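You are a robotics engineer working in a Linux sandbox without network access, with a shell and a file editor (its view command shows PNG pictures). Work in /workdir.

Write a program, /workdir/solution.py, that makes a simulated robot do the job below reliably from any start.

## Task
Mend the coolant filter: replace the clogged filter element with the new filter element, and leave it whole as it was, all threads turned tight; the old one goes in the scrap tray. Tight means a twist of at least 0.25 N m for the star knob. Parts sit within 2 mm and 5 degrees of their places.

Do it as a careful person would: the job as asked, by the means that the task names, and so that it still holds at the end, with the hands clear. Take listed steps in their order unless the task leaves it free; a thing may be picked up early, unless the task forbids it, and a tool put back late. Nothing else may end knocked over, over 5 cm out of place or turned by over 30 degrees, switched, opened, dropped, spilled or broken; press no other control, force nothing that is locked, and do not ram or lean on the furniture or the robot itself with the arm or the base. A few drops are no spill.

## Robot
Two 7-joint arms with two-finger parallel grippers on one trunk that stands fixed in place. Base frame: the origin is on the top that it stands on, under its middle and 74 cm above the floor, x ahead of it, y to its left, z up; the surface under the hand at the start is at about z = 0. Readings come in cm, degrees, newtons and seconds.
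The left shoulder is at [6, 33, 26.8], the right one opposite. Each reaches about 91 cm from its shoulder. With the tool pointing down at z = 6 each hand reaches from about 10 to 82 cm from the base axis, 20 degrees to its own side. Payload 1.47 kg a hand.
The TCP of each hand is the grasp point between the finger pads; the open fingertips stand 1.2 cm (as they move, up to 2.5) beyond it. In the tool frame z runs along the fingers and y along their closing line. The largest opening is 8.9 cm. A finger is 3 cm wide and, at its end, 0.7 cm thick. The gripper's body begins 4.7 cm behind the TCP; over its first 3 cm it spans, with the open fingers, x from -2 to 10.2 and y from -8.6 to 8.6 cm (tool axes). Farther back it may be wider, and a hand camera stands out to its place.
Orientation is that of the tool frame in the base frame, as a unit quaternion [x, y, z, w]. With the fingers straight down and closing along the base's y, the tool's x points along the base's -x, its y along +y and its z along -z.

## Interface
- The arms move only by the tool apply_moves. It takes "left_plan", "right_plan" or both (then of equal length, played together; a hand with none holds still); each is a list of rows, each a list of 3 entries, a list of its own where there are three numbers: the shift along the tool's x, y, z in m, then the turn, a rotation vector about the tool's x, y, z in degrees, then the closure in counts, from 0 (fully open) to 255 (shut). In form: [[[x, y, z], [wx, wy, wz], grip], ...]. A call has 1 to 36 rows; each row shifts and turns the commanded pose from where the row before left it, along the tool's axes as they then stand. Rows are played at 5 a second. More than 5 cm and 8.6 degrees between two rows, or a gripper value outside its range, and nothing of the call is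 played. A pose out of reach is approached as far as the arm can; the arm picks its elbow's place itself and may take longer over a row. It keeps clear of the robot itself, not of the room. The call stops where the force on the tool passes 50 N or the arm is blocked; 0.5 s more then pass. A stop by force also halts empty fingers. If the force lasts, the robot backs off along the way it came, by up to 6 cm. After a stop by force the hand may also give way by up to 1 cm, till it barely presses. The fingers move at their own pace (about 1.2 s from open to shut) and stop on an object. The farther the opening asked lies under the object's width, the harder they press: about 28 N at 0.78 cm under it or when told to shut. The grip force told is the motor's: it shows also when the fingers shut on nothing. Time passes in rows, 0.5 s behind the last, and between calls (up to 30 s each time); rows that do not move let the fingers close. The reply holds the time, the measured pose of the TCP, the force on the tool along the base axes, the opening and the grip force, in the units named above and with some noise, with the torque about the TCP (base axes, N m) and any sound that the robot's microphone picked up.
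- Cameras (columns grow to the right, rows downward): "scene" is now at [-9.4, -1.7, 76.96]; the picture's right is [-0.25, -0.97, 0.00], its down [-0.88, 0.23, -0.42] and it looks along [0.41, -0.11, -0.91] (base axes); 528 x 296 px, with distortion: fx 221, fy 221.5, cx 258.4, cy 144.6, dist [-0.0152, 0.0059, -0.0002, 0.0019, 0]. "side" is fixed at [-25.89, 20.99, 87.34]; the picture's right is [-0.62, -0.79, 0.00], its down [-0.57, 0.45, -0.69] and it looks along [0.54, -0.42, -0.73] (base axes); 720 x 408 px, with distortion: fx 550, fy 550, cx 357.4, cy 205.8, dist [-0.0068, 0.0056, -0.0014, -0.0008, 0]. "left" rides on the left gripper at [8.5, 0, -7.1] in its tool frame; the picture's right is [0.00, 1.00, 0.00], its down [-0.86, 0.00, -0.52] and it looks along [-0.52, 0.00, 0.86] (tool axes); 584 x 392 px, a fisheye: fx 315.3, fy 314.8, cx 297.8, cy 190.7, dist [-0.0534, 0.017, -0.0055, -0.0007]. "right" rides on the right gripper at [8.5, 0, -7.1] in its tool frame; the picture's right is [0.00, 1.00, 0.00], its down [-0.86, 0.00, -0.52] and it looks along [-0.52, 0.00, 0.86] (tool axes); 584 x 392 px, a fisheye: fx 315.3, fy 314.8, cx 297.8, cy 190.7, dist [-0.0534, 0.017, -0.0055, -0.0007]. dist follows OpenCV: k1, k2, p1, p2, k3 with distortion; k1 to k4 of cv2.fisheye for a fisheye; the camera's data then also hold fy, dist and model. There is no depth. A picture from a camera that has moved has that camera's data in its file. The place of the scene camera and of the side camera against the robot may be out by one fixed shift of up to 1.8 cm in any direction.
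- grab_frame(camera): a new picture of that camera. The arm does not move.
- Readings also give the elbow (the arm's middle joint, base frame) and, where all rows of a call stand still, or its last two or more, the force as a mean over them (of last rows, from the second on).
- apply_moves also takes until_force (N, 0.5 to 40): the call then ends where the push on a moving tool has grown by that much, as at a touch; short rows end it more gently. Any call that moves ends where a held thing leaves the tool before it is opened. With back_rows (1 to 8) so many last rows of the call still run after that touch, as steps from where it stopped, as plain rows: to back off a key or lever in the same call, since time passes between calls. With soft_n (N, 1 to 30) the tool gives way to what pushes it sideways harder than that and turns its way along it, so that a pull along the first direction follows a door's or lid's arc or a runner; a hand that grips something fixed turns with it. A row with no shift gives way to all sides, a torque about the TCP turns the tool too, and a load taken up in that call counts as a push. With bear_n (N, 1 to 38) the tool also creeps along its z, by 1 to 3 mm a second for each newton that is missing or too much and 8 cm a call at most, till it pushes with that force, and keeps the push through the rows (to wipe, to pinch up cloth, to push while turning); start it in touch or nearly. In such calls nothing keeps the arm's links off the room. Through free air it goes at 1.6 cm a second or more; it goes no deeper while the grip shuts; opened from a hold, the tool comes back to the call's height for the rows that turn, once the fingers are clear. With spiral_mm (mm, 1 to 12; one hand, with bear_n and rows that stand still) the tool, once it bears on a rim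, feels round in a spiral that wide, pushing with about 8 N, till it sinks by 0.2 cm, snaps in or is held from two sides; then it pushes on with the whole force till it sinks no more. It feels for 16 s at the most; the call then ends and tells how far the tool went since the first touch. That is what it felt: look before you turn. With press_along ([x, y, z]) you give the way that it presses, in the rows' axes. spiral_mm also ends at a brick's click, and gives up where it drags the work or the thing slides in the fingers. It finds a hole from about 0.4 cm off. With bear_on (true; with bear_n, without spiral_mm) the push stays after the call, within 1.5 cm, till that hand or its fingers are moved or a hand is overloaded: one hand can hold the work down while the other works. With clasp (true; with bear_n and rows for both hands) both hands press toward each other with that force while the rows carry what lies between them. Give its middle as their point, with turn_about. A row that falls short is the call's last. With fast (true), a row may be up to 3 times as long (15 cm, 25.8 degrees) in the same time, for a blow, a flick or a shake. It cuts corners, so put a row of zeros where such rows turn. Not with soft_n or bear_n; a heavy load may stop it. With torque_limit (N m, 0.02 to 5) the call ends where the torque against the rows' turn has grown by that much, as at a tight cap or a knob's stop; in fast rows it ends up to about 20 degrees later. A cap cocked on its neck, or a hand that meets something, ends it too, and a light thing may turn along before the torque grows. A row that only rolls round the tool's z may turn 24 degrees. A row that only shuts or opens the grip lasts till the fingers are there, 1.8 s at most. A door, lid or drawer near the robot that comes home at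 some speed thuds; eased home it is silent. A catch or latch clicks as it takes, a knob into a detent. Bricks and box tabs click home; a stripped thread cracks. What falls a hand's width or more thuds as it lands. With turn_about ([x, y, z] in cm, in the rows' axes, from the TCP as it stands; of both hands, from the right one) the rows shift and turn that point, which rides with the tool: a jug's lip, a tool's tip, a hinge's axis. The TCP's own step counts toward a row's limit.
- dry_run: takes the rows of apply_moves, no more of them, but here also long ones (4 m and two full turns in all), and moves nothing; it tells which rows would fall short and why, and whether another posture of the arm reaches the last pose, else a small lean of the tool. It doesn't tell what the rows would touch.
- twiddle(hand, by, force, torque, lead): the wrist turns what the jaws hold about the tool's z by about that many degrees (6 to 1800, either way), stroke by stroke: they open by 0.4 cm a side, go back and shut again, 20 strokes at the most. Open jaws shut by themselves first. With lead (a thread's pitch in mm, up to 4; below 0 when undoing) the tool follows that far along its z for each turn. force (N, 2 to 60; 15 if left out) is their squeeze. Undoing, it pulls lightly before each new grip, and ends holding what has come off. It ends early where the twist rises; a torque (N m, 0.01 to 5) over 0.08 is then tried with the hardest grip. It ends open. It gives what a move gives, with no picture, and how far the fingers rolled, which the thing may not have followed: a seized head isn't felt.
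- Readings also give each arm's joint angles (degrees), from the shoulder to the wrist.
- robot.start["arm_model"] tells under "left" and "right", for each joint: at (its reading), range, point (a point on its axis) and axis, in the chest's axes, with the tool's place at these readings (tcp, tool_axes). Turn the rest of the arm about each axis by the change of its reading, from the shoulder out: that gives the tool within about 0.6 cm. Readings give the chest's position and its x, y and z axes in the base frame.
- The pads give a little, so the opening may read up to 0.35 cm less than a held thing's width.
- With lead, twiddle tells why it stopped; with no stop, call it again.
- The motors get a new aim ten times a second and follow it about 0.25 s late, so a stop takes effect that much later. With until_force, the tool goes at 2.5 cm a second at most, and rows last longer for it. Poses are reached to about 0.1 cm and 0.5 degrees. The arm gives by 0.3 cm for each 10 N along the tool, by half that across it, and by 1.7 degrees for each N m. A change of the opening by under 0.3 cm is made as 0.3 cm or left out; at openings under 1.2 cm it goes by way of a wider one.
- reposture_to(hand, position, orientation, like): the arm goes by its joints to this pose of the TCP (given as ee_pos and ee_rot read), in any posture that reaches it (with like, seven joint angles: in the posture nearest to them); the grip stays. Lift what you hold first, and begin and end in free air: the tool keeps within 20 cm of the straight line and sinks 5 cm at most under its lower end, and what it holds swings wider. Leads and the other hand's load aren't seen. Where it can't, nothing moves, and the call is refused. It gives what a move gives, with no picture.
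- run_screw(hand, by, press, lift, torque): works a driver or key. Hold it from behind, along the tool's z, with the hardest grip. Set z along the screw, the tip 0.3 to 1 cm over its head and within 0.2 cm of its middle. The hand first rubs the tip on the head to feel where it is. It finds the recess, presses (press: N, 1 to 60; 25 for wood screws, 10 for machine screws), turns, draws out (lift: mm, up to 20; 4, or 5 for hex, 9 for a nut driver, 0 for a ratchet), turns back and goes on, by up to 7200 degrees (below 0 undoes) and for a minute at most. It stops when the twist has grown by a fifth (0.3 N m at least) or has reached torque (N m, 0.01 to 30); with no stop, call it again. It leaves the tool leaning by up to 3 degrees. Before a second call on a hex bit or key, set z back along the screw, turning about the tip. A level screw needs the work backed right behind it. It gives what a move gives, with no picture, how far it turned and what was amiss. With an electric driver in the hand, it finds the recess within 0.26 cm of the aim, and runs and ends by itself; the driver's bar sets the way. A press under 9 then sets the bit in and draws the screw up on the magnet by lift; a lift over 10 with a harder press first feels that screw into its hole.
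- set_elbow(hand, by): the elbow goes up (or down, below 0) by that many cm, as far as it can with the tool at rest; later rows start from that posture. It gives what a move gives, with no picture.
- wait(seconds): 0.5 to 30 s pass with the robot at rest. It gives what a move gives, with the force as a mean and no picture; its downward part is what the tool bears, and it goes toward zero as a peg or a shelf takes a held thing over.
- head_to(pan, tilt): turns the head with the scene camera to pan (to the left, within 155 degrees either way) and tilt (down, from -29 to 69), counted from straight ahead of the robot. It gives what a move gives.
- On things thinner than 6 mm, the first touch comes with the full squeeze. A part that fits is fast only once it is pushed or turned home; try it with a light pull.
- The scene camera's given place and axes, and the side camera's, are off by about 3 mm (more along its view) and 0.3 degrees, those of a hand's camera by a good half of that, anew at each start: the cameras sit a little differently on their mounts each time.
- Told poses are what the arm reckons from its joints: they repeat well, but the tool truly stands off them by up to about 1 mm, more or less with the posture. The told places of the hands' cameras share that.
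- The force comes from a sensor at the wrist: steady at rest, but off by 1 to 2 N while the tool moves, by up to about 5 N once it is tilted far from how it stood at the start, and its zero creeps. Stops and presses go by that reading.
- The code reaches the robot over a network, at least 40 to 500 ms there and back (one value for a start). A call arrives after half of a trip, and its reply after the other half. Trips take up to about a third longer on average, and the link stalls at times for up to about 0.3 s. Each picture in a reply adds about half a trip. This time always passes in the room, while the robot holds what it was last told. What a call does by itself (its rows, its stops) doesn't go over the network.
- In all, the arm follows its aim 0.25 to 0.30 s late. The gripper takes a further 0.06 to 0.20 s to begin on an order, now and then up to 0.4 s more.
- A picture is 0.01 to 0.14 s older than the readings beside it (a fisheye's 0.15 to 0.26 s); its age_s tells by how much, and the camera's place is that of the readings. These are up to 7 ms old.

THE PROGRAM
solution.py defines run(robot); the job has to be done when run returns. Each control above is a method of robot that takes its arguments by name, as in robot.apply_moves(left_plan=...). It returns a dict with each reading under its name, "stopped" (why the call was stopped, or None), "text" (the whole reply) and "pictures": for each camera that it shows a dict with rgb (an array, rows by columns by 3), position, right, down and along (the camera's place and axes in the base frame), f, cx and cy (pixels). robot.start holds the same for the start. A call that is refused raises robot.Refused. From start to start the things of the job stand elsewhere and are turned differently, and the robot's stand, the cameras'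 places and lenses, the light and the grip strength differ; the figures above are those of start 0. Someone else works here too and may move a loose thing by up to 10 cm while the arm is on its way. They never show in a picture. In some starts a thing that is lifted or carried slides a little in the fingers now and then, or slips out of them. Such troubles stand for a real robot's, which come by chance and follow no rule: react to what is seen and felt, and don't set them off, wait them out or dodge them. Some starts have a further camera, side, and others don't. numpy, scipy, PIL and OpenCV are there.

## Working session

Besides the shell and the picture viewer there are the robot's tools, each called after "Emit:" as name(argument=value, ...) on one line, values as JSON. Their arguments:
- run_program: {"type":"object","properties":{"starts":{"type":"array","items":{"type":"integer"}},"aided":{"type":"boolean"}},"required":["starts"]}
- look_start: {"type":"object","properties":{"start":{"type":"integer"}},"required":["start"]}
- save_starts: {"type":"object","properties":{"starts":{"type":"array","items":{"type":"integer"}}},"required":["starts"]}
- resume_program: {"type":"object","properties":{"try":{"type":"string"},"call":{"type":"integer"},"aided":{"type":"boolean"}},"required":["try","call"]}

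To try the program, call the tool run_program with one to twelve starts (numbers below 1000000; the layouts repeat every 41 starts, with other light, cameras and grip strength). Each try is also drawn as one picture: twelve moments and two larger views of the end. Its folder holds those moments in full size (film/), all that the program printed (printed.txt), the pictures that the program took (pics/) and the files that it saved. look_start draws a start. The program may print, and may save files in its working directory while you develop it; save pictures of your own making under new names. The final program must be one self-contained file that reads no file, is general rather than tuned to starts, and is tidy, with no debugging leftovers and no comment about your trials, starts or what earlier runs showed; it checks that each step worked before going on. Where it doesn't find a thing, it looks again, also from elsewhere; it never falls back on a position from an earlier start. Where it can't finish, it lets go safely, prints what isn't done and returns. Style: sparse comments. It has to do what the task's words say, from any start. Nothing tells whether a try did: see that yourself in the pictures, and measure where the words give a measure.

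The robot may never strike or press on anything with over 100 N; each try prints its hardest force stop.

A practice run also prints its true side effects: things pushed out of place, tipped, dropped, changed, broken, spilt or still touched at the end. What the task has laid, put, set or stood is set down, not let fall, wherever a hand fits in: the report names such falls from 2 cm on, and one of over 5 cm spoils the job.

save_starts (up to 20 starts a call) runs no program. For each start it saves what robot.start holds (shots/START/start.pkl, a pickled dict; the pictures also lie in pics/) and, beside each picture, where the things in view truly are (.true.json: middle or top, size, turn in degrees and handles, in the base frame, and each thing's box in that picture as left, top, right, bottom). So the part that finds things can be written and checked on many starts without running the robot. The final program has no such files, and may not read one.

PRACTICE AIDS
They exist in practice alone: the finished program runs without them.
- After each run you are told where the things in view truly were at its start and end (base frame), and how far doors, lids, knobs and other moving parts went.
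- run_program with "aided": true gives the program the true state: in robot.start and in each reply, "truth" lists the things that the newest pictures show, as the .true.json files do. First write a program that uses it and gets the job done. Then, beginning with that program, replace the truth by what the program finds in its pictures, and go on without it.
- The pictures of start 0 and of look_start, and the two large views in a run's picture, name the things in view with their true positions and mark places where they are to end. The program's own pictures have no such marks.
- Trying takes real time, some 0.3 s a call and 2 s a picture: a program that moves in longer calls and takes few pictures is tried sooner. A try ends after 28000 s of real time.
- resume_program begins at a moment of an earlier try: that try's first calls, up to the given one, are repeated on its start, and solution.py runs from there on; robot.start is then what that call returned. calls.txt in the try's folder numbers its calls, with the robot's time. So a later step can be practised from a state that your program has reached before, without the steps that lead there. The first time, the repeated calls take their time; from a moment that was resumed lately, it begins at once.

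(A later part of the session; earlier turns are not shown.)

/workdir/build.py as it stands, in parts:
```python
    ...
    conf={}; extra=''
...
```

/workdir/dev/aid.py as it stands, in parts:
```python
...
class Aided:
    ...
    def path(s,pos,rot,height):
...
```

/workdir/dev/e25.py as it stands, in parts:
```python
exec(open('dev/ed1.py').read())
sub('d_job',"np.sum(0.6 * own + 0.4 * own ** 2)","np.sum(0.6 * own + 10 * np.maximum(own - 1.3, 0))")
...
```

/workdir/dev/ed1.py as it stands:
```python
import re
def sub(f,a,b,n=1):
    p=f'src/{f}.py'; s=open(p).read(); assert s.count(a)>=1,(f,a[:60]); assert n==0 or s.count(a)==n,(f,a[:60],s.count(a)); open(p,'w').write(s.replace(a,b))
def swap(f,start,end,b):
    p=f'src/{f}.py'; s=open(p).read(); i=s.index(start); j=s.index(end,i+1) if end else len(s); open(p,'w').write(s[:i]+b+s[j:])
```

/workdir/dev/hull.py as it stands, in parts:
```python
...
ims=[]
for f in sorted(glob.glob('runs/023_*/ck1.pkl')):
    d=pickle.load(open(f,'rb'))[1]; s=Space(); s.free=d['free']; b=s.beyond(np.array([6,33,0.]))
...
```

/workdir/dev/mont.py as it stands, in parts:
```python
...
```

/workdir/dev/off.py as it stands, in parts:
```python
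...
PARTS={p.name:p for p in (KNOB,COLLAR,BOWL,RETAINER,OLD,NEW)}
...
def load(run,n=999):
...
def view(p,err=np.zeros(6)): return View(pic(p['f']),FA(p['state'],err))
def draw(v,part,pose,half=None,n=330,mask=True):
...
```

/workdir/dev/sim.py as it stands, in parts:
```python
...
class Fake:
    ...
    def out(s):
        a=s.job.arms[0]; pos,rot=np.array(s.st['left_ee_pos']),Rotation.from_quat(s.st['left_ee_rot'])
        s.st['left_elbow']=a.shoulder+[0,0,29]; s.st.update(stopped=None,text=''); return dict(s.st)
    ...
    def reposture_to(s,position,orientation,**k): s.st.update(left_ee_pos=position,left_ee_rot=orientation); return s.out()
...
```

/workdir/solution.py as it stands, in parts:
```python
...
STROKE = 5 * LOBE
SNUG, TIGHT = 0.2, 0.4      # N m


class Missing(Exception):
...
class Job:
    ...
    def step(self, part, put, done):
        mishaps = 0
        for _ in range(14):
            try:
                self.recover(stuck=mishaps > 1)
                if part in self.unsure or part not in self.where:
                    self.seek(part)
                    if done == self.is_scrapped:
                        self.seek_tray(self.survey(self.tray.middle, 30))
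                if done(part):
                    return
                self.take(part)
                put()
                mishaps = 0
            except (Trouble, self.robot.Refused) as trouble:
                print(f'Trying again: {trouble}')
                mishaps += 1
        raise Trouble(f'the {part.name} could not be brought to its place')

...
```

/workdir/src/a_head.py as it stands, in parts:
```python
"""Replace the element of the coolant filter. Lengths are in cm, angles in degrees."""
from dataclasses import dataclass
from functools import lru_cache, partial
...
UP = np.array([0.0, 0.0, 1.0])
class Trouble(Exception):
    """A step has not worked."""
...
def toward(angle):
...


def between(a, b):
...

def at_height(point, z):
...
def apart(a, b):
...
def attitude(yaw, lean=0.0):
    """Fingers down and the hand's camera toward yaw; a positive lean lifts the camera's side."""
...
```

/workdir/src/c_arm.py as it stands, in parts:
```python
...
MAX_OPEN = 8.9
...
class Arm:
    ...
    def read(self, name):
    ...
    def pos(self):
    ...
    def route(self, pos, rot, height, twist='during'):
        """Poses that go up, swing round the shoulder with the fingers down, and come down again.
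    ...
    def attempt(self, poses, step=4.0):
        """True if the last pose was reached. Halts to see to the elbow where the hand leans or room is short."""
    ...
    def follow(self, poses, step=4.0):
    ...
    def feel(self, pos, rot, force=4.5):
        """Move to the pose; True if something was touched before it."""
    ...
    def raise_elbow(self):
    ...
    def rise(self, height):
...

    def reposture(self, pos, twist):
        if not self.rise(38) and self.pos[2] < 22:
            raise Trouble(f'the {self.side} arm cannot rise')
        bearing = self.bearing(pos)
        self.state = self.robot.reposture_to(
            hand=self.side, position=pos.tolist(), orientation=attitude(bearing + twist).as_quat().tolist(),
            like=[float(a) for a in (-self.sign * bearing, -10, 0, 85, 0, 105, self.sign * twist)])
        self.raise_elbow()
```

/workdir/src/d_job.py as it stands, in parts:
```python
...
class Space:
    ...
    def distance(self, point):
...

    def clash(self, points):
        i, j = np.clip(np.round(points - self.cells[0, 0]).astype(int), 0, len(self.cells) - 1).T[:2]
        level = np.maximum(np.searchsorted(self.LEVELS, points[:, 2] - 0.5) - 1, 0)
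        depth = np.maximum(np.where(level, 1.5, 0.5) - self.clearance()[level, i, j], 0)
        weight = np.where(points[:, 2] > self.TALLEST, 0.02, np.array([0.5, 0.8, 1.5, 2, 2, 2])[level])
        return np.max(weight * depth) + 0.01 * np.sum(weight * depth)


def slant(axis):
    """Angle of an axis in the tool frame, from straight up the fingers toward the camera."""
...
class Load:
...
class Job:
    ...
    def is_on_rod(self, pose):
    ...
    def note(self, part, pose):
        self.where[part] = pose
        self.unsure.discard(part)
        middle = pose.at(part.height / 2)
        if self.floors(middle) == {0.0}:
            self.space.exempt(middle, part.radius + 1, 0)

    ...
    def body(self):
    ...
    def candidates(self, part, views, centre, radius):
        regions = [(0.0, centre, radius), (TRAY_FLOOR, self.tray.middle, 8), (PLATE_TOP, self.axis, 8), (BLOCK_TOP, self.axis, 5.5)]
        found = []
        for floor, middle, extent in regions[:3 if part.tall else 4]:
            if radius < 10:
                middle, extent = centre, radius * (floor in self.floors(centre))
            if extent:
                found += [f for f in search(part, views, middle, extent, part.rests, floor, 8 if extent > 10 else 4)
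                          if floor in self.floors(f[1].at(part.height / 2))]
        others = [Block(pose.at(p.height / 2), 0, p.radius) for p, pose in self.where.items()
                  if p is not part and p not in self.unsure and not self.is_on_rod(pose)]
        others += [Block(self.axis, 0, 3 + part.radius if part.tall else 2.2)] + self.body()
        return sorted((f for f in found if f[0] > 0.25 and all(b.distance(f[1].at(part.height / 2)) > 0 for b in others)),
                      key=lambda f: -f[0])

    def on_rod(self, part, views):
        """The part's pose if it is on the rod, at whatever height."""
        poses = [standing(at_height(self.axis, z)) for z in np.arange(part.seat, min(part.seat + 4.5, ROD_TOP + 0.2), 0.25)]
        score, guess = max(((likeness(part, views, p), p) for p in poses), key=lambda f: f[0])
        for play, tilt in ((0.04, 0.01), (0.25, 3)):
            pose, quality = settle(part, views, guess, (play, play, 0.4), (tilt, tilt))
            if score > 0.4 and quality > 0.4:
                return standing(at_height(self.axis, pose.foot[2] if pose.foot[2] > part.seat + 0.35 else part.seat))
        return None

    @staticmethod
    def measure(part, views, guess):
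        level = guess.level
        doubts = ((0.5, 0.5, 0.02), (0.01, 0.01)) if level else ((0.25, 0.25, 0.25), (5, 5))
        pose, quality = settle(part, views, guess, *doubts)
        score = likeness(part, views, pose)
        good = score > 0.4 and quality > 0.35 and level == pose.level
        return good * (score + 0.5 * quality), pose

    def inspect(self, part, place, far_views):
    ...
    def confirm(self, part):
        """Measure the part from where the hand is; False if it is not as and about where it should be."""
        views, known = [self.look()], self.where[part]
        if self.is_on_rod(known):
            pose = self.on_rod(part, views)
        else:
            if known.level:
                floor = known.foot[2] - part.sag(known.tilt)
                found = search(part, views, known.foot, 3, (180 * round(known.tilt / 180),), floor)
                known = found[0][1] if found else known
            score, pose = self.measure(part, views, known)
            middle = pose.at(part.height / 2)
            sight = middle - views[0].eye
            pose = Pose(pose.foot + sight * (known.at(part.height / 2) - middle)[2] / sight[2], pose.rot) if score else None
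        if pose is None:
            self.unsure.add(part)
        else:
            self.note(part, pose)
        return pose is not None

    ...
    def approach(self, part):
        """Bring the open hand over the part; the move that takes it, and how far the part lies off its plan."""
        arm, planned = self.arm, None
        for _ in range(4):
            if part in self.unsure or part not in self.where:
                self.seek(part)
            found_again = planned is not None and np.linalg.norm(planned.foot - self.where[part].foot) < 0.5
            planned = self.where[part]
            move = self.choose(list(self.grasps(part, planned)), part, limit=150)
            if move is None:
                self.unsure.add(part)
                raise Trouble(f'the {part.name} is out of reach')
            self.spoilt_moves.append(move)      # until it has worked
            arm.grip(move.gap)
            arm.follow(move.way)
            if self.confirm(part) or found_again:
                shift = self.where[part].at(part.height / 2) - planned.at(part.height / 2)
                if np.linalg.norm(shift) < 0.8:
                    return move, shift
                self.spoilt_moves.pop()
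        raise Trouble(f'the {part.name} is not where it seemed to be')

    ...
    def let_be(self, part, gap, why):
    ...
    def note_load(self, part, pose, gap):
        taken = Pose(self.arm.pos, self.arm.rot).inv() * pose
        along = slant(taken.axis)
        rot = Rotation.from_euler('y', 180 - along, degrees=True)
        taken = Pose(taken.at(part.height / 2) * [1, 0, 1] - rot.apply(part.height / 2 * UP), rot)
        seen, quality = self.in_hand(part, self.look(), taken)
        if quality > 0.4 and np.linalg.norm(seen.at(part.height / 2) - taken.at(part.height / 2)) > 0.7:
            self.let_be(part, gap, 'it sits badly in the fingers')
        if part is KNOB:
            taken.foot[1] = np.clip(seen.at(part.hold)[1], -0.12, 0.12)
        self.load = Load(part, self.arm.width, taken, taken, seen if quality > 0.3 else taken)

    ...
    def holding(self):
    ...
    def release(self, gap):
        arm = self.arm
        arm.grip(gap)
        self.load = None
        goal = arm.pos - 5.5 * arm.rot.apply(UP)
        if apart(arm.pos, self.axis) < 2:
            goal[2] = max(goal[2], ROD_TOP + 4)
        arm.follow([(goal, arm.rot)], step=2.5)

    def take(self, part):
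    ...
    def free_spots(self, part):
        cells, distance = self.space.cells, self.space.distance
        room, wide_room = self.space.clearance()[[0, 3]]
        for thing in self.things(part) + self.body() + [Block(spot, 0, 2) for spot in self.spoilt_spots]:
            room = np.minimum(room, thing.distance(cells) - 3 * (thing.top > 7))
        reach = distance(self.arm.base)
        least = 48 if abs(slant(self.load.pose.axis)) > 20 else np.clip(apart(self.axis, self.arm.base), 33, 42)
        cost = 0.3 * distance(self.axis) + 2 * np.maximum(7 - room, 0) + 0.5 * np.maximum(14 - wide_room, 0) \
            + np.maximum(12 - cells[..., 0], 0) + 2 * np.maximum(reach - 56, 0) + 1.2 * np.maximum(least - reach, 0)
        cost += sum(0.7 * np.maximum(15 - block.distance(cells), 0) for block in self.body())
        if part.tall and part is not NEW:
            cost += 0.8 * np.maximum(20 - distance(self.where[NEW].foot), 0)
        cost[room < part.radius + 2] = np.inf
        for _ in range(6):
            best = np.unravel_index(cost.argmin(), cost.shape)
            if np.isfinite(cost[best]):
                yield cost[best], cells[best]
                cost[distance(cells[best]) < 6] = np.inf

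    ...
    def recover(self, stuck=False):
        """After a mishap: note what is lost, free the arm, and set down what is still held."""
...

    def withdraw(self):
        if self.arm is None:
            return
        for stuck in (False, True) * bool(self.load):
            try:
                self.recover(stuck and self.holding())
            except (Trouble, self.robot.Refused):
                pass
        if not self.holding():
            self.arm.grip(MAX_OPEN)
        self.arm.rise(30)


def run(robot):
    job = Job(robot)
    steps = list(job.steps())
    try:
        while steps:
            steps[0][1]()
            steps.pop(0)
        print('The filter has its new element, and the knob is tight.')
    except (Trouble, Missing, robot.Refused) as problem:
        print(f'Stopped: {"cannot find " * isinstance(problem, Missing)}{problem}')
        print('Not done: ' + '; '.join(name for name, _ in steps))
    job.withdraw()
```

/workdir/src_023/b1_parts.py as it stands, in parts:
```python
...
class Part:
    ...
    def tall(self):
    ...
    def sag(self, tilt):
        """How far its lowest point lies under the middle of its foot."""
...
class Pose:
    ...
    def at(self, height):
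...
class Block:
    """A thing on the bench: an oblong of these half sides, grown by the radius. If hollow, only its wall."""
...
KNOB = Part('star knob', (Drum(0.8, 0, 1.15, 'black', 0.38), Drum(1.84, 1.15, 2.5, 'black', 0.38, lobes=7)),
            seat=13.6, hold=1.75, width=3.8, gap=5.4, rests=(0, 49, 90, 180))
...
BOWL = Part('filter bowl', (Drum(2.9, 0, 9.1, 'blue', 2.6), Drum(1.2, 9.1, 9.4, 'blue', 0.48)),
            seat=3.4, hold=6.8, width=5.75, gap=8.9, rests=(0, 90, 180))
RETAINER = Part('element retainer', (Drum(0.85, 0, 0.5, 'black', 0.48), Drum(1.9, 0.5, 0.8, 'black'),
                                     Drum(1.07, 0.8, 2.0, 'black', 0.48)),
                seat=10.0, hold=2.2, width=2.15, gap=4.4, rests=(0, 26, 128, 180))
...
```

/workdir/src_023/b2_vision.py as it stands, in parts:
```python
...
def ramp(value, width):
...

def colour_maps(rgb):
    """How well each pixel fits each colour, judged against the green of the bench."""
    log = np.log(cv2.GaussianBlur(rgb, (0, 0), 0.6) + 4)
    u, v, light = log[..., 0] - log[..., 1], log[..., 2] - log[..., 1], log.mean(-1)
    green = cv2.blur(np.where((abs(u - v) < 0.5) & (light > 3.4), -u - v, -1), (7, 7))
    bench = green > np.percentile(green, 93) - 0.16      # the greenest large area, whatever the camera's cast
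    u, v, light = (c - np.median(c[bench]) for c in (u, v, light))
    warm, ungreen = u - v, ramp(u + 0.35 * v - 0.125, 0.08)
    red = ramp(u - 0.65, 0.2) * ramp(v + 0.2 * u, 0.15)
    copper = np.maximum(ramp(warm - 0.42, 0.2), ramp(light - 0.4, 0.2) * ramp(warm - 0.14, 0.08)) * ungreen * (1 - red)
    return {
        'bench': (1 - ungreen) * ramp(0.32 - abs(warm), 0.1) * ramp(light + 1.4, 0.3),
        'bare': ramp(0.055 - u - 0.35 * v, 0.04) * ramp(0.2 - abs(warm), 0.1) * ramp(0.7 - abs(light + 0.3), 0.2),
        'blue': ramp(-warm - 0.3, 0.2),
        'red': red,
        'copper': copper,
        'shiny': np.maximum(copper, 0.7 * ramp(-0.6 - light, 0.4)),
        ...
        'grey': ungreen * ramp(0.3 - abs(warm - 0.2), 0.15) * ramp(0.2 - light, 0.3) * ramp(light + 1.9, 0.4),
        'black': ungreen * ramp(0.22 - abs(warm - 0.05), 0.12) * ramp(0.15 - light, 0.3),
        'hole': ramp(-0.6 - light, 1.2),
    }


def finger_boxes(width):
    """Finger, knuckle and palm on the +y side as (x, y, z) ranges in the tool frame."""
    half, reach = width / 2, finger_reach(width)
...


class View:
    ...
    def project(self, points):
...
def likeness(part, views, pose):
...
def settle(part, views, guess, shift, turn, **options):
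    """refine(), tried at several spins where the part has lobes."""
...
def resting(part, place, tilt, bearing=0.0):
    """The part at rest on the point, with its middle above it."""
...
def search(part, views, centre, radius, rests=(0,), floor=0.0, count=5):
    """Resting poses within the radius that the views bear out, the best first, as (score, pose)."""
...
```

```bash
cd /workdir && awk '$1>=386 && $1<=396' runs/024_start35/log.txt | cut -c1-300 | sed 's/ F \[[^]]*\] Tz [^ ]*//' ; cat > dev/cf.py <<'E'
import sys; sys.path.insert(0,'dev')
exec(open('dev/off.py').read())
import re
ims=[]
for run,n,name,c,tilt in (('35',405,'star knob',0,90),('35',433,'star knob',0,90),('35',482,'star knob',0,49),('27',337,'star knob',0,90),('34',321,'star knob',0,90)):
    P=load('runs/024_start'+run); p=[p for p in P if p['n']==n][0]; part=PARTS[name]; v=view(p,np.array(p['err'])); t=p['T'][name]
    f=search(part,[v],at_height(t['centre'],0),1.5,(tilt,))
    g=max((resting(part,at_height(t['centre'],0),tilt,b) for b in range(0,360,5)),key=lambda q:likeness(part,[v],q))
    pose,q=settle(part,[v],g,(.25,.25,.25),(5,5))
    print(run,n,'like',round(likeness(part,[v],g),2),'after',round(likeness(part,[v],pose),2),'q',round(q,2),pose.at(1.25)-t['centre'],'search',[round(x[0],2) for x in f[:2]])
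    ims.append(draw(v,part,pose,n=240))
cv2.imwrite('v/a.png',np.hstack(ims))
E
python3 dev/cf.py
```

```text
386 raise_elbow<attempt<lower_onto<set_down set_e l {'by': 20} t 700.0 [25.23, 13.78, 18.96] w 3.84 27.5 J [54, -39, -8, 157, -6, 62, 6] left hand out of reach, approached as far as the arm can: row 1 / stops so far: 1
387 attempt<lower_onto<set_down<fit apply l  t 703.6 [9.19, -12.36, 17.2] w 3.84 26.7 J [60, 4, 31, 122, -16, 60, 121] stops so far: 1
388 attempt<lower_onto<set_down<fit apply l  t 704.8 [8.93, -13.35, 15.18] w 3.84 27.0 J [66, 14, 32, 115, -30, 68, 134] stops so far: 1
389 attempt<lower_onto<set_down<fit apply l  t 705.9 [8.72, -14.47, 13.28] w 3.84 27.2 J [77, 24, 27, 107, -40, 79, 142] stops so far: 1
390 attempt<lower_onto<set_down<fit apply l  t 707.3 [8.54, -15.44, 11.4] w 3.84 27.3 J [85, 33, 24, 100, -48, 89, 148] stops so far: 1
391 attempt<lower_onto<set_down<fit apply l  t 708.8 [8.47, -16.48, 9.52] w 3.84 27.5 J [92, 44, 20, 89, -53, 100, 150] stops so far: 1
392 look<check_load<lower_onto<set_down PIC
393 attempt<lower_onto<set_down<fit apply l  t 712.4 [8.4, -16.56, 3.71] w 3.84 27.1 J [93, 51, 19, 88, -54, 96, 153] stops so far: 1
394 feel<lower_onto<set_down<fit apply l {'until_force': 4} t 714.0 [8.37, -16.54, 2.53] w 3.84 27.1 J [94, 53, 18, 87, -55, 96, 154] stops so far: 1 / stopped in row 5 (left hand): the force on the tool changed by as much as was asked; the commanded pose now lies on the ro
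395 grip<release<lower_onto<set_down apply l  t 715.5 [8.37, -16.54, 2.52] w 5.44 0.0 J [94, 53, 18, 87, -55, 96, 154] stops so far: 1
396 attempt<release<lower_onto<set_down apply l  t 716.5 [6.91, -17.12, 3.44] w 5.44 0.1 J [94, 54, 20, 84, -55, 98, 154] left hand out of reach, approached as far as the arm can: row 2 (row 2: the arm would meet the robot's body; short by 1.8 cm and 0.0 degrees) / stops s
35 405 like 0.31 after 0.29 q 0.2 [ 0.14 -0.01 -0.35] search []
35 433 like 0.25 after 0.23 q 0.28 [ 0.07  0.14 -0.32] search []
35 482 like 0.67 after 0.7 q 0.55 [-0.13  0.14 -0.38] search [np.float64(0.67)]
27 337 like 0.3 after 0.31 q 0.24 [ 0.04  0.28 -0.29] search []
34 321 like 0.42 after 0.41 q 0.22 [ 0.16 -0.01 -0.06] search []
```

View /workdir/v/a.png

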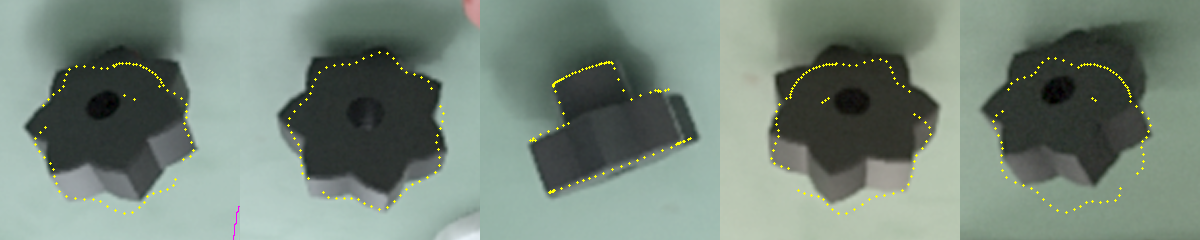

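```bash
cd /workdir && cat > dev/cf2.py <<'E'
import sys; sys.path.insert(0,'dev')
exec(open('dev/off.py').read())
rows=[]
for run,n in (('35',405),('35',433),('27',337),('34',321)):
    P=load('runs/024_start'+run); p=[p for p in P if p['n']==n][0]; v=view(p,np.array(p['err'])); c=np.array(p['T']['star knob']['centre'])
    x,y=v.project(c[None])[0].astype(int); log=np.log(cv2.GaussianBlur(v.rgb,(0,0),.6)+4); u,w,l=log[...,0]-log[...,1],log[...,2]-log[...,1],log.mean(-1); b=v.maps['bare']>.9
    u,w,l=(k-np.median(k[b]) for k in (u,w,l)); g=u+.35*w
    for dy in (-60,-50,-42,-20,10,25): s=np.s_[y+dy-3:y+dy+3,x+12:x+18]; print(f'{dy}: g{g[s].mean():.2f} l{l[s].mean():.2f} wm{(u-w)[s].mean():.2f} |',end=' ')
    print()
    s=np.s_[y-75:y+75,x-75:x+75]; rows.append(np.vstack([v.rgb[s][...,::-1],np.dstack([v.maps['black'][s]*255]*3)]))
cv2.imwrite('v/a.png',cv2.resize(np.hstack(rows),None,fx=1.5,fy=1.5))
E
python3 dev/cf2.py
```

```text
-60: g-0.10 l-0.84 wm0.03 | -50: g-0.11 l-1.17 wm0.01 | -42: g-0.08 l-1.81 wm-0.01 | -20: g0.05 l-1.96 wm0.03 | 10: g0.18 l-1.51 wm0.06 | 25: g0.17 l-1.31 wm0.04 | 
-60: g-0.12 l-0.73 wm0.02 | -50: g-0.13 l-1.10 wm0.01 | -42: g-0.04 l-2.03 wm0.01 | -20: g0.10 l-1.90 wm0.06 | 10: g0.10 l-1.85 wm0.08 | 25: g0.14 l-1.70 wm0.08 | 
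-60: g-0.10 l-0.67 wm0.03 | -50: g-0.13 l-0.87 wm0.03 | -42: g-0.13 l-1.45 wm0.02 | -20: g0.09 l-1.94 wm0.10 | 10: g0.10 l-1.81 wm0.11 | 25: g0.19 l-0.12 wm0.05 | 
-60: g0.00 l-0.09 wm-0.00 | -50: g-0.01 l-0.29 wm-0.00 | -42: g-0.02 l-1.52 wm0.04 | -20: g0.08 l-1.55 wm0.01 | 10: g0.21 l-1.57 wm0.05 | 25: g0.08 l-1.11 wm0.04 | [ WARN:0@1.308] global loadsave.cpp:1063 imwrite_ Unsupported depth image for selected encoder is fallbacked to CV_8U.
```

View /workdir/v/a.png

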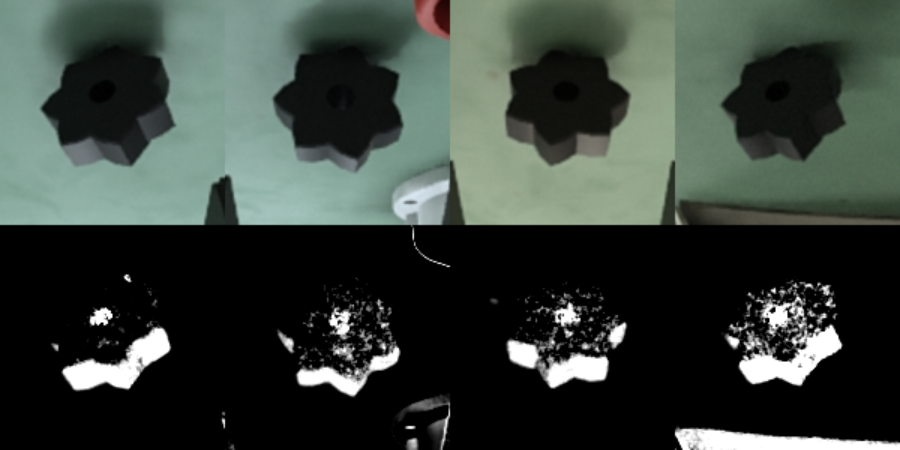

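```bash
cd /workdir && cat > dev/cf3.py <<'E'
import sys; sys.path.insert(0,'dev')
exec(open('dev/off.py').read())
src=open('src/b2_vision.py').read(); i=src.index('def colour_maps'); j=src.index('def finger_boxes')
old=src[i:j]; new=old.replace("'black': ungreen * ramp","'black': ramp(u + 0.35 * v - 0.125 + 0.1 * ramp(-1.2 - light, 0.6), 0.08) * ramp")
R={}
for run in sorted(glob.glob('runs/024_*')+glob.glob('runs/023_*')):
    for p in load(run):
        if 'confirm' not in p['label']: continue
        for part in (KNOB,RETAINER):
            t=p['T'].get(part.name)
            if not t or p['load'] or t['centre'][2]>2.2 or apart(t['centre'],p['state']['left_ee_pos'])>6: continue
            tilt=min(part.rests,key=lambda r:abs(r-t['tilt'])); c=np.array(t['centre'])
            if tilt==0 and p['n']%2: continue
            for k,code in enumerate((old,new)):
                exec(code); v=view(p,np.array(p['err']))
                g=max((resting(part,at_height(c,0)+[.1,.1,0],tilt,b) for b in (range(0,360,10) if tilt%180 else [0])),key=lambda q:likeness(part,[v],q))
                s,pose=Job.measure(part,[v],g); m=pose.at(part.height/2); sight=m-v.eye; m=m+sight*(g.at(part.height/2)-m)[2]/sight[2]
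                R.setdefault((part.name,tilt,k),[]).append((s,apart(m,c)))
for k in sorted(R):
    a=np.array(R[k]); ok=a[:,0]>0; print(k,len(a),'ok',ok.sum(),'score %.2f'%a[ok,0].mean(),'err mean %.2f max %.2f'%(a[ok,1].mean(),a[ok,1].max()) if ok.any() else '')
E
timeout 550 python3 dev/cf3.py 2>&1 | grep -v Warn
```

```text
Traceback (most recent call last):
  File "/workdir/dev/cf3.py", line 7, in <module>
    for p in load(run):
             ~~~~^^^^^
  File "<string>", line 11, in load
FileNotFoundError: [Errno 2] No such file or directory: 'runs/024_start37/pics.json'
```

```bash
cd /workdir && echo '[]' > runs/024_start37/pics.json; timeout 570 python3 dev/cf3.py 2>&1 | grep -v 'Warn\|ret = '
```

```text
('element retainer', 0, 0) 25 ok 25 score 1.25 err mean 0.07 max 0.22
('element retainer', 0, 1) 25 ok 25 score 1.29 err mean 0.07 max 0.22
('element retainer', 128, 0) 32 ok 31 score 0.98 err mean 0.11 max 0.22
('element retainer', 128, 1) 32 ok 32 score 1.08 err mean 0.11 max 0.23
('star knob', 0, 0) 10 ok 10 score 1.10 err mean 0.08 max 0.17
('star knob', 0, 1) 10 ok 10 score 1.15 err mean 0.08 max 0.17
('star knob', 49, 0) 5 ok 5 score 1.07 err mean 0.17 max 0.54
('star knob', 49, 1) 5 ok 5 score 1.15 err mean 0.16 max 0.48
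('star knob', 90, 0) 26 ok 21 score 1.04 err mean 0.15 max 0.39
('star knob', 90, 1) 26 ok 26 score 1.14 err mean 0.14 max 0.37
('star knob', 180, 0) 3 ok 3 score 1.01 err mean 0.10 max 0.13
('star knob', 180, 1) 3 ok 3 score 1.11 err mean 0.10 max 0.14
```

```bash
cd /workdir && cat > dev/e26.py <<'E'
exec(open('dev/ed1.py').read())
sub('a_head',"from dataclasses import","from contextlib import suppress\nfrom dataclasses import")
sub('b2_vision',"    warm, ungreen = u - v, ramp(u + 0.35 * v - 0.125, 0.08)\n","    warm, pink = u - v, u + 0.35 * v\n    ungreen = ramp(pink - 0.125, 0.08)\n")
sub('b2_vision',"ramp(0.055 - u - 0.35 * v, 0.04)","ramp(0.055 - pink, 0.04)")
sub('b2_vision',"        'black': ungreen * ramp(0.22","        'black': unlit * ramp(0.22")
sub('b2_vision',"    red = ramp(u - 0.65","    unlit = ramp(pink - 0.125 + 0.1 * ramp(-1.2 - light, 0.6), 0.08)     # dark faces take on some of the bench's green\n    red = ramp(u - 0.65")
swap('c_arm',"    def reposture(self, pos, twist):",None,'''    def reposture(self, pos, twist):
        """Go to the point in the usual posture, elbow up; if need be, that is taken somewhere nearer first."""
        if not self.rise(38) and self.pos[2] < 22:
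            raise Trouble(f'the {self.side} arm cannot rise')
        nearby = [self.base + 48 * toward(self.bearing(self.pos) + turn) + 40 * UP for turn in (0, -30, 30)]
        for place, turn in product([pos] + nearby, dict.fromkeys((twist, 0, -120, 120))):
            bearing = self.bearing(place)
            with suppress(self.robot.Refused):
                self.state = self.robot.reposture_to(
                    hand=self.side, position=place.tolist(), orientation=attitude(bearing + turn).as_quat().tolist(),
                    like=[float(a) for a in (-self.sign * bearing, -10, 0, 85, 0, 105, self.sign * turn)])
                break
        self.raise_elbow()
        if apart(self.pos, pos) > 2:
            self.attempt(self.route(pos, attitude(self.bearing(pos) + twist), pos[2]))
''')
swap('d_job',"        others = [Block(pose.at(p.height / 2), 0, p.radius)","    def on_rod(self",'''        others = [Block(pose.at(p.height / 2), 0, p.radius) for p, pose in self.where.items()
                  if p is not part and part is not BOWL and p not in self.unsure and not self.is_on_rod(pose)]
        others += [Block(self.axis, 0, 3 + part.radius if part.tall else 2.2)] + self.body()

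        def is_plausible(score, pose):
            middle = pose.at(part.height / 2)
            return score > 0.25 and self.space.is_open(middle) and all(b.distance(middle) > 0 for b in others)

        return sorted((f for f in found if is_plausible(*f)), key=lambda f: -f[0])

''')
sub('d_job',"    def clash(self, points):\n",'''    def is_open(self, place):
        """Whether the place lies in the open, and not behind something tall."""
        return self.clash(at_height(place, 12)[None]) < 9

    def clash(self, points):
''')
swap('d_job',"            if known.level:\n                floor","            middle = pose.at(part.height / 2)\n            sight",'''            score, pose = (0, known) if known.level else self.measure(part, views, known)
            if score < 0.8:
                floor, rest = known.foot[2] - part.sag(known.tilt), min(part.rests + (180,), key=lambda r: abs(r - known.tilt))
                found = search(part, views, known.at(part.height / 2), 3, (rest,), floor)
                fit = self.measure(part, views, found[0][1] if found else known)
                score, pose = max((score, pose), fit, key=lambda f: f[0])
''')
sub('d_job',"                if np.linalg.norm(shift) < 0.8:\n","                if np.linalg.norm(shift) < 0.8 and between(self.where[part].axis, planned.axis) < 15:\n")
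swap('d_job',"        if quality > 0.4 and np.linalg.norm(seen.at(part.height / 2)","    @staticmethod\n    def in_hand",'''        agrees = np.linalg.norm(seen.at(part.height / 2) - taken.at(part.height / 2)) < 0.7
        if quality > 0.4 and pose.level and not agrees:
            self.let_be(part, gap, 'it sits badly in the fingers')
        if part is KNOB:
            taken.foot[1] = np.clip(seen.at(part.hold)[1], -0.12, 0.12)
        self.load = Load(part, self.arm.width, taken, taken, seen if quality > 0.3 and agrees else taken)

''')
sub('d_job',"        arm.follow([(goal, arm.rot)], step=2.5)\n","        arm.attempt([(goal, arm.rot)], step=2.5)\n")
sub('d_job',"""        least = 48 if abs(slant(self.load.pose.axis)) > 20 else np.clip(apart(self.axis, self.arm.base), 33, 42)
""","""        leaning = abs(slant(self.load.pose.axis)) > 20
        least, berth = (48, 24) if leaning else (np.clip(apart(self.axis, self.arm.base), 33, 42), 15)
""")
sub('d_job',"np.maximum(15 - block.distance(cells), 0)","np.maximum(berth - block.distance(cells), 0)")
swap('d_job',"    def withdraw(self):","def run(robot)",'''    def withdraw(self):
        """Set down what is still held and lift the hand clear."""
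        arm = self.arm
        for stuck in (False, True):
            if self.holding():
                with suppress(Trouble, self.robot.Refused):
                    self.recover(stuck)
        if self.holding():
            arm.feel(at_height(arm.pos, 0), arm.rot)
            self.release(MAX_OPEN)
        arm.rise(30)


''')
sub('d_job',"    job.withdraw()","    if job.arm:\n        job.withdraw()")
E
python3 dev/e26.py && python3 build.py cap=2700 stop=1 && python3 dev/sim.py 2 | cut -c1-150 | tail -22
```

```text
9 reta 128 [-10.   4.] | GET 53 r42 t-1 l-0 ; put 13 r48 t60 l-0 ; GET 23 r48 t-120 l-32 ; put 22 r52 t61 l60 ; GET 3 r54 t59 l-26 | over -1 calls 46 
9 elem 90 [-4. 20.] | GET 16 r31 t1 l-20 ; put 16 r47 t61 l60 ; GET 0 r48 t0 l0 | over 0 calls 31 4s
36 knob 90 [7. 3.] | GET 65 r36 t-58 l60 <[((1.3), 0), ((1.8), 3)] sp1 st3> ; put 14 r47 t-15 l-30 ; GET 0 r47 t-30 l0 | over -6 calls 28 5s
36 coll 0 [-6. -5.] | GET 4 r39 t75 l0 | over -6 calls 6 3s
36 bowl 180 [-7.  0.] | GET 49 r34 t45 l-15 ; put 17 r52 t123 l60 ; GET 20 r50 t120 l-20 <[] sp8 st0> ; put 10 r50 t121 l60 ; GET 1 r50 t-90 l0 | over
36 reta 128 [-6. -5.] | GET 63 r40 t-61 l0 ; put 15 r48 t-59 l-1 ; GET 23 r48 t120 l-32 ; put 24 r47 t62 l60 ; GET 2 r49 t59 l-26 | over -6 calls 41 7
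36 elem 90 [7. 3.] | GET 101 r35 t142 l-20 <[((2.5), 3)] sp1 st13> ; put 17 r49 t-136 l60 ; GET 0 r48 t0 l-0 | over -6 calls 27 4s
36 knob 90 [ 5. 12.] | GET 11 r29 t-45 l-20 ; put 18 r48 t-91 l60 ; GET 1 r48 t60 l0 | over -1 calls 28 5s
36 coll 0 [-3.  9.] | GET 11 r26 t31 l-15 ; put 5 r48 t0 l-15 ; GET 0 r49 t0 l0 | over -1 calls 22 6s
36 bowl 180 [ -8. -12.] | GET 45 r46 t15 l-30 ; put 20 r52 t123 l60 ; GET 20 r50 t120 l-20 <[] sp8 st0> ; put 10 r50 t121 l60 ; GET 1 r50 t-90 l0 | ov
36 reta 180 [-15.  21.] | GET 53 r13 t137 l60 ; put 16 r48 t-59 l8 ; GET 23 r48 t120 l-32 ; put 24 r47 t62 l60 ; GET 2 r49 t59 l-26 | over 0 calls 60 
36 elem 90 [-6. -1.] | GET 122 r37 t-27 l-20 <[((2.5), 3), ((0.9), 10)] sp2 st0> ; put 16 r49 t58 l-20 ; GET 10 r48 t-119 l-32 ; put 18 r48 t-91 l58 ;
28 knob 90 [6. 5.] | GET 35 r42 t-134 l-0 ; put 15 r53 t136 l41 ; GET 8 r53 t-44 l15 ; put 9 r49 t-59 l-30 ; GET 1 r48 t-90 l-0 | over -7 calls 39 10s
28 coll 0 [6. 3.] | GET 15 r43 t60 l-15 <[] sp5 st0> ; put 6 r53 t-60 l-15 ; GET 0 r52 t0 l0 | over -7 calls 20 7s
28 bowl 90 [-3. -7.] | GET 62 r49 t-153 l15 <[((1.3), 3)] sp2 st0> ; put 11 r51 t-46 l15 ; GET 10 r53 t-45 l-20 ; put 8 r53 t121 l60 ; GET 0 r52 t0 l0
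28 reta 26 [-6. -4.] | GET 77 r44 t62 l0 <[((0.8), 0), ((1.0), 3), ((0.9), 10), ((2.0), 9)] sp1 st0> ; put 7 r52 t61 l25 ; GET 0 r52 t0 l0 | over -7 c
28 elem 90 [-8.  1.] | GET 53 r40 t-65 l-20 <[((1.7), 4)] sp0 st0> ; put 8 r53 t121 l60 ; GET 0 r52 t0 l0 | over -6 calls 26 4s
28 knob 90 [-7. 17.] | GET 31 r24 t64 l60 <[((0.9), 6)] sp0 st10> ; put 8 r48 t-74 l-30 ; GET 1 r48 t-90 l-0 | over 0 calls 34 6s
28 coll 0 [-22.  -7.] | GET 0 r46 t0 l-0 | over -7 calls 6 3s
28 bowl 180 [ 22. -13.] | GET 53 r65 t-120 l-30 <[] sp6 st1> ; put 19 r53 t63 l60 ; GET 11 r55 t60 l-20 ; put 8 r53 t121 l60 ; GET 0 r52 t0 l0 | over 
28 reta 128 [-6.  1.] | GET 93 r38 t-143 l15 <[((1.6), 10)] sp1 st0> ; put 10 r48 t103 l14 ; GET 29 r48 t-57 l-32 ; put 21 r48 t62 l60 ; GET 2 r49 t59
28 elem 90 [-13. -21.] | GET 76 r60 t11 l-20 <[((6.5), 35)] sp1 st1> ; put 10 r49 t136 l60 ; GET 1 r48 t-90 l-0 | over -7 calls 27 4s
```

```bash
cd /workdir && cat > dev/e27.py <<'E'
exec(open('dev/ed1.py').read())
sub('d_job',"""        mishaps = 0
        for _ in range(14):
            try:
""","""        mishaps, deadline = 0, self.arm.state['time'] + PATIENCE
        while mishaps < 8 and self.arm.state['time'] < deadline:
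            try:
""")
sub('d_job',"SNUG, TIGHT = 0.2, 0.4      # N m\n","SNUG, TIGHT = 0.2, 0.4      # N m\nPATIENCE = 900              # seconds for one step\n")
E
python3 dev/e27.py && python3 build.py final && python3 -m pyflakes solution.py 2>&1 | head; wc -l solution.py; awk 'length>125' solution.py | wc -l
```

```text
python3.13: No module named pyflakes
1607 solution.py
7
```

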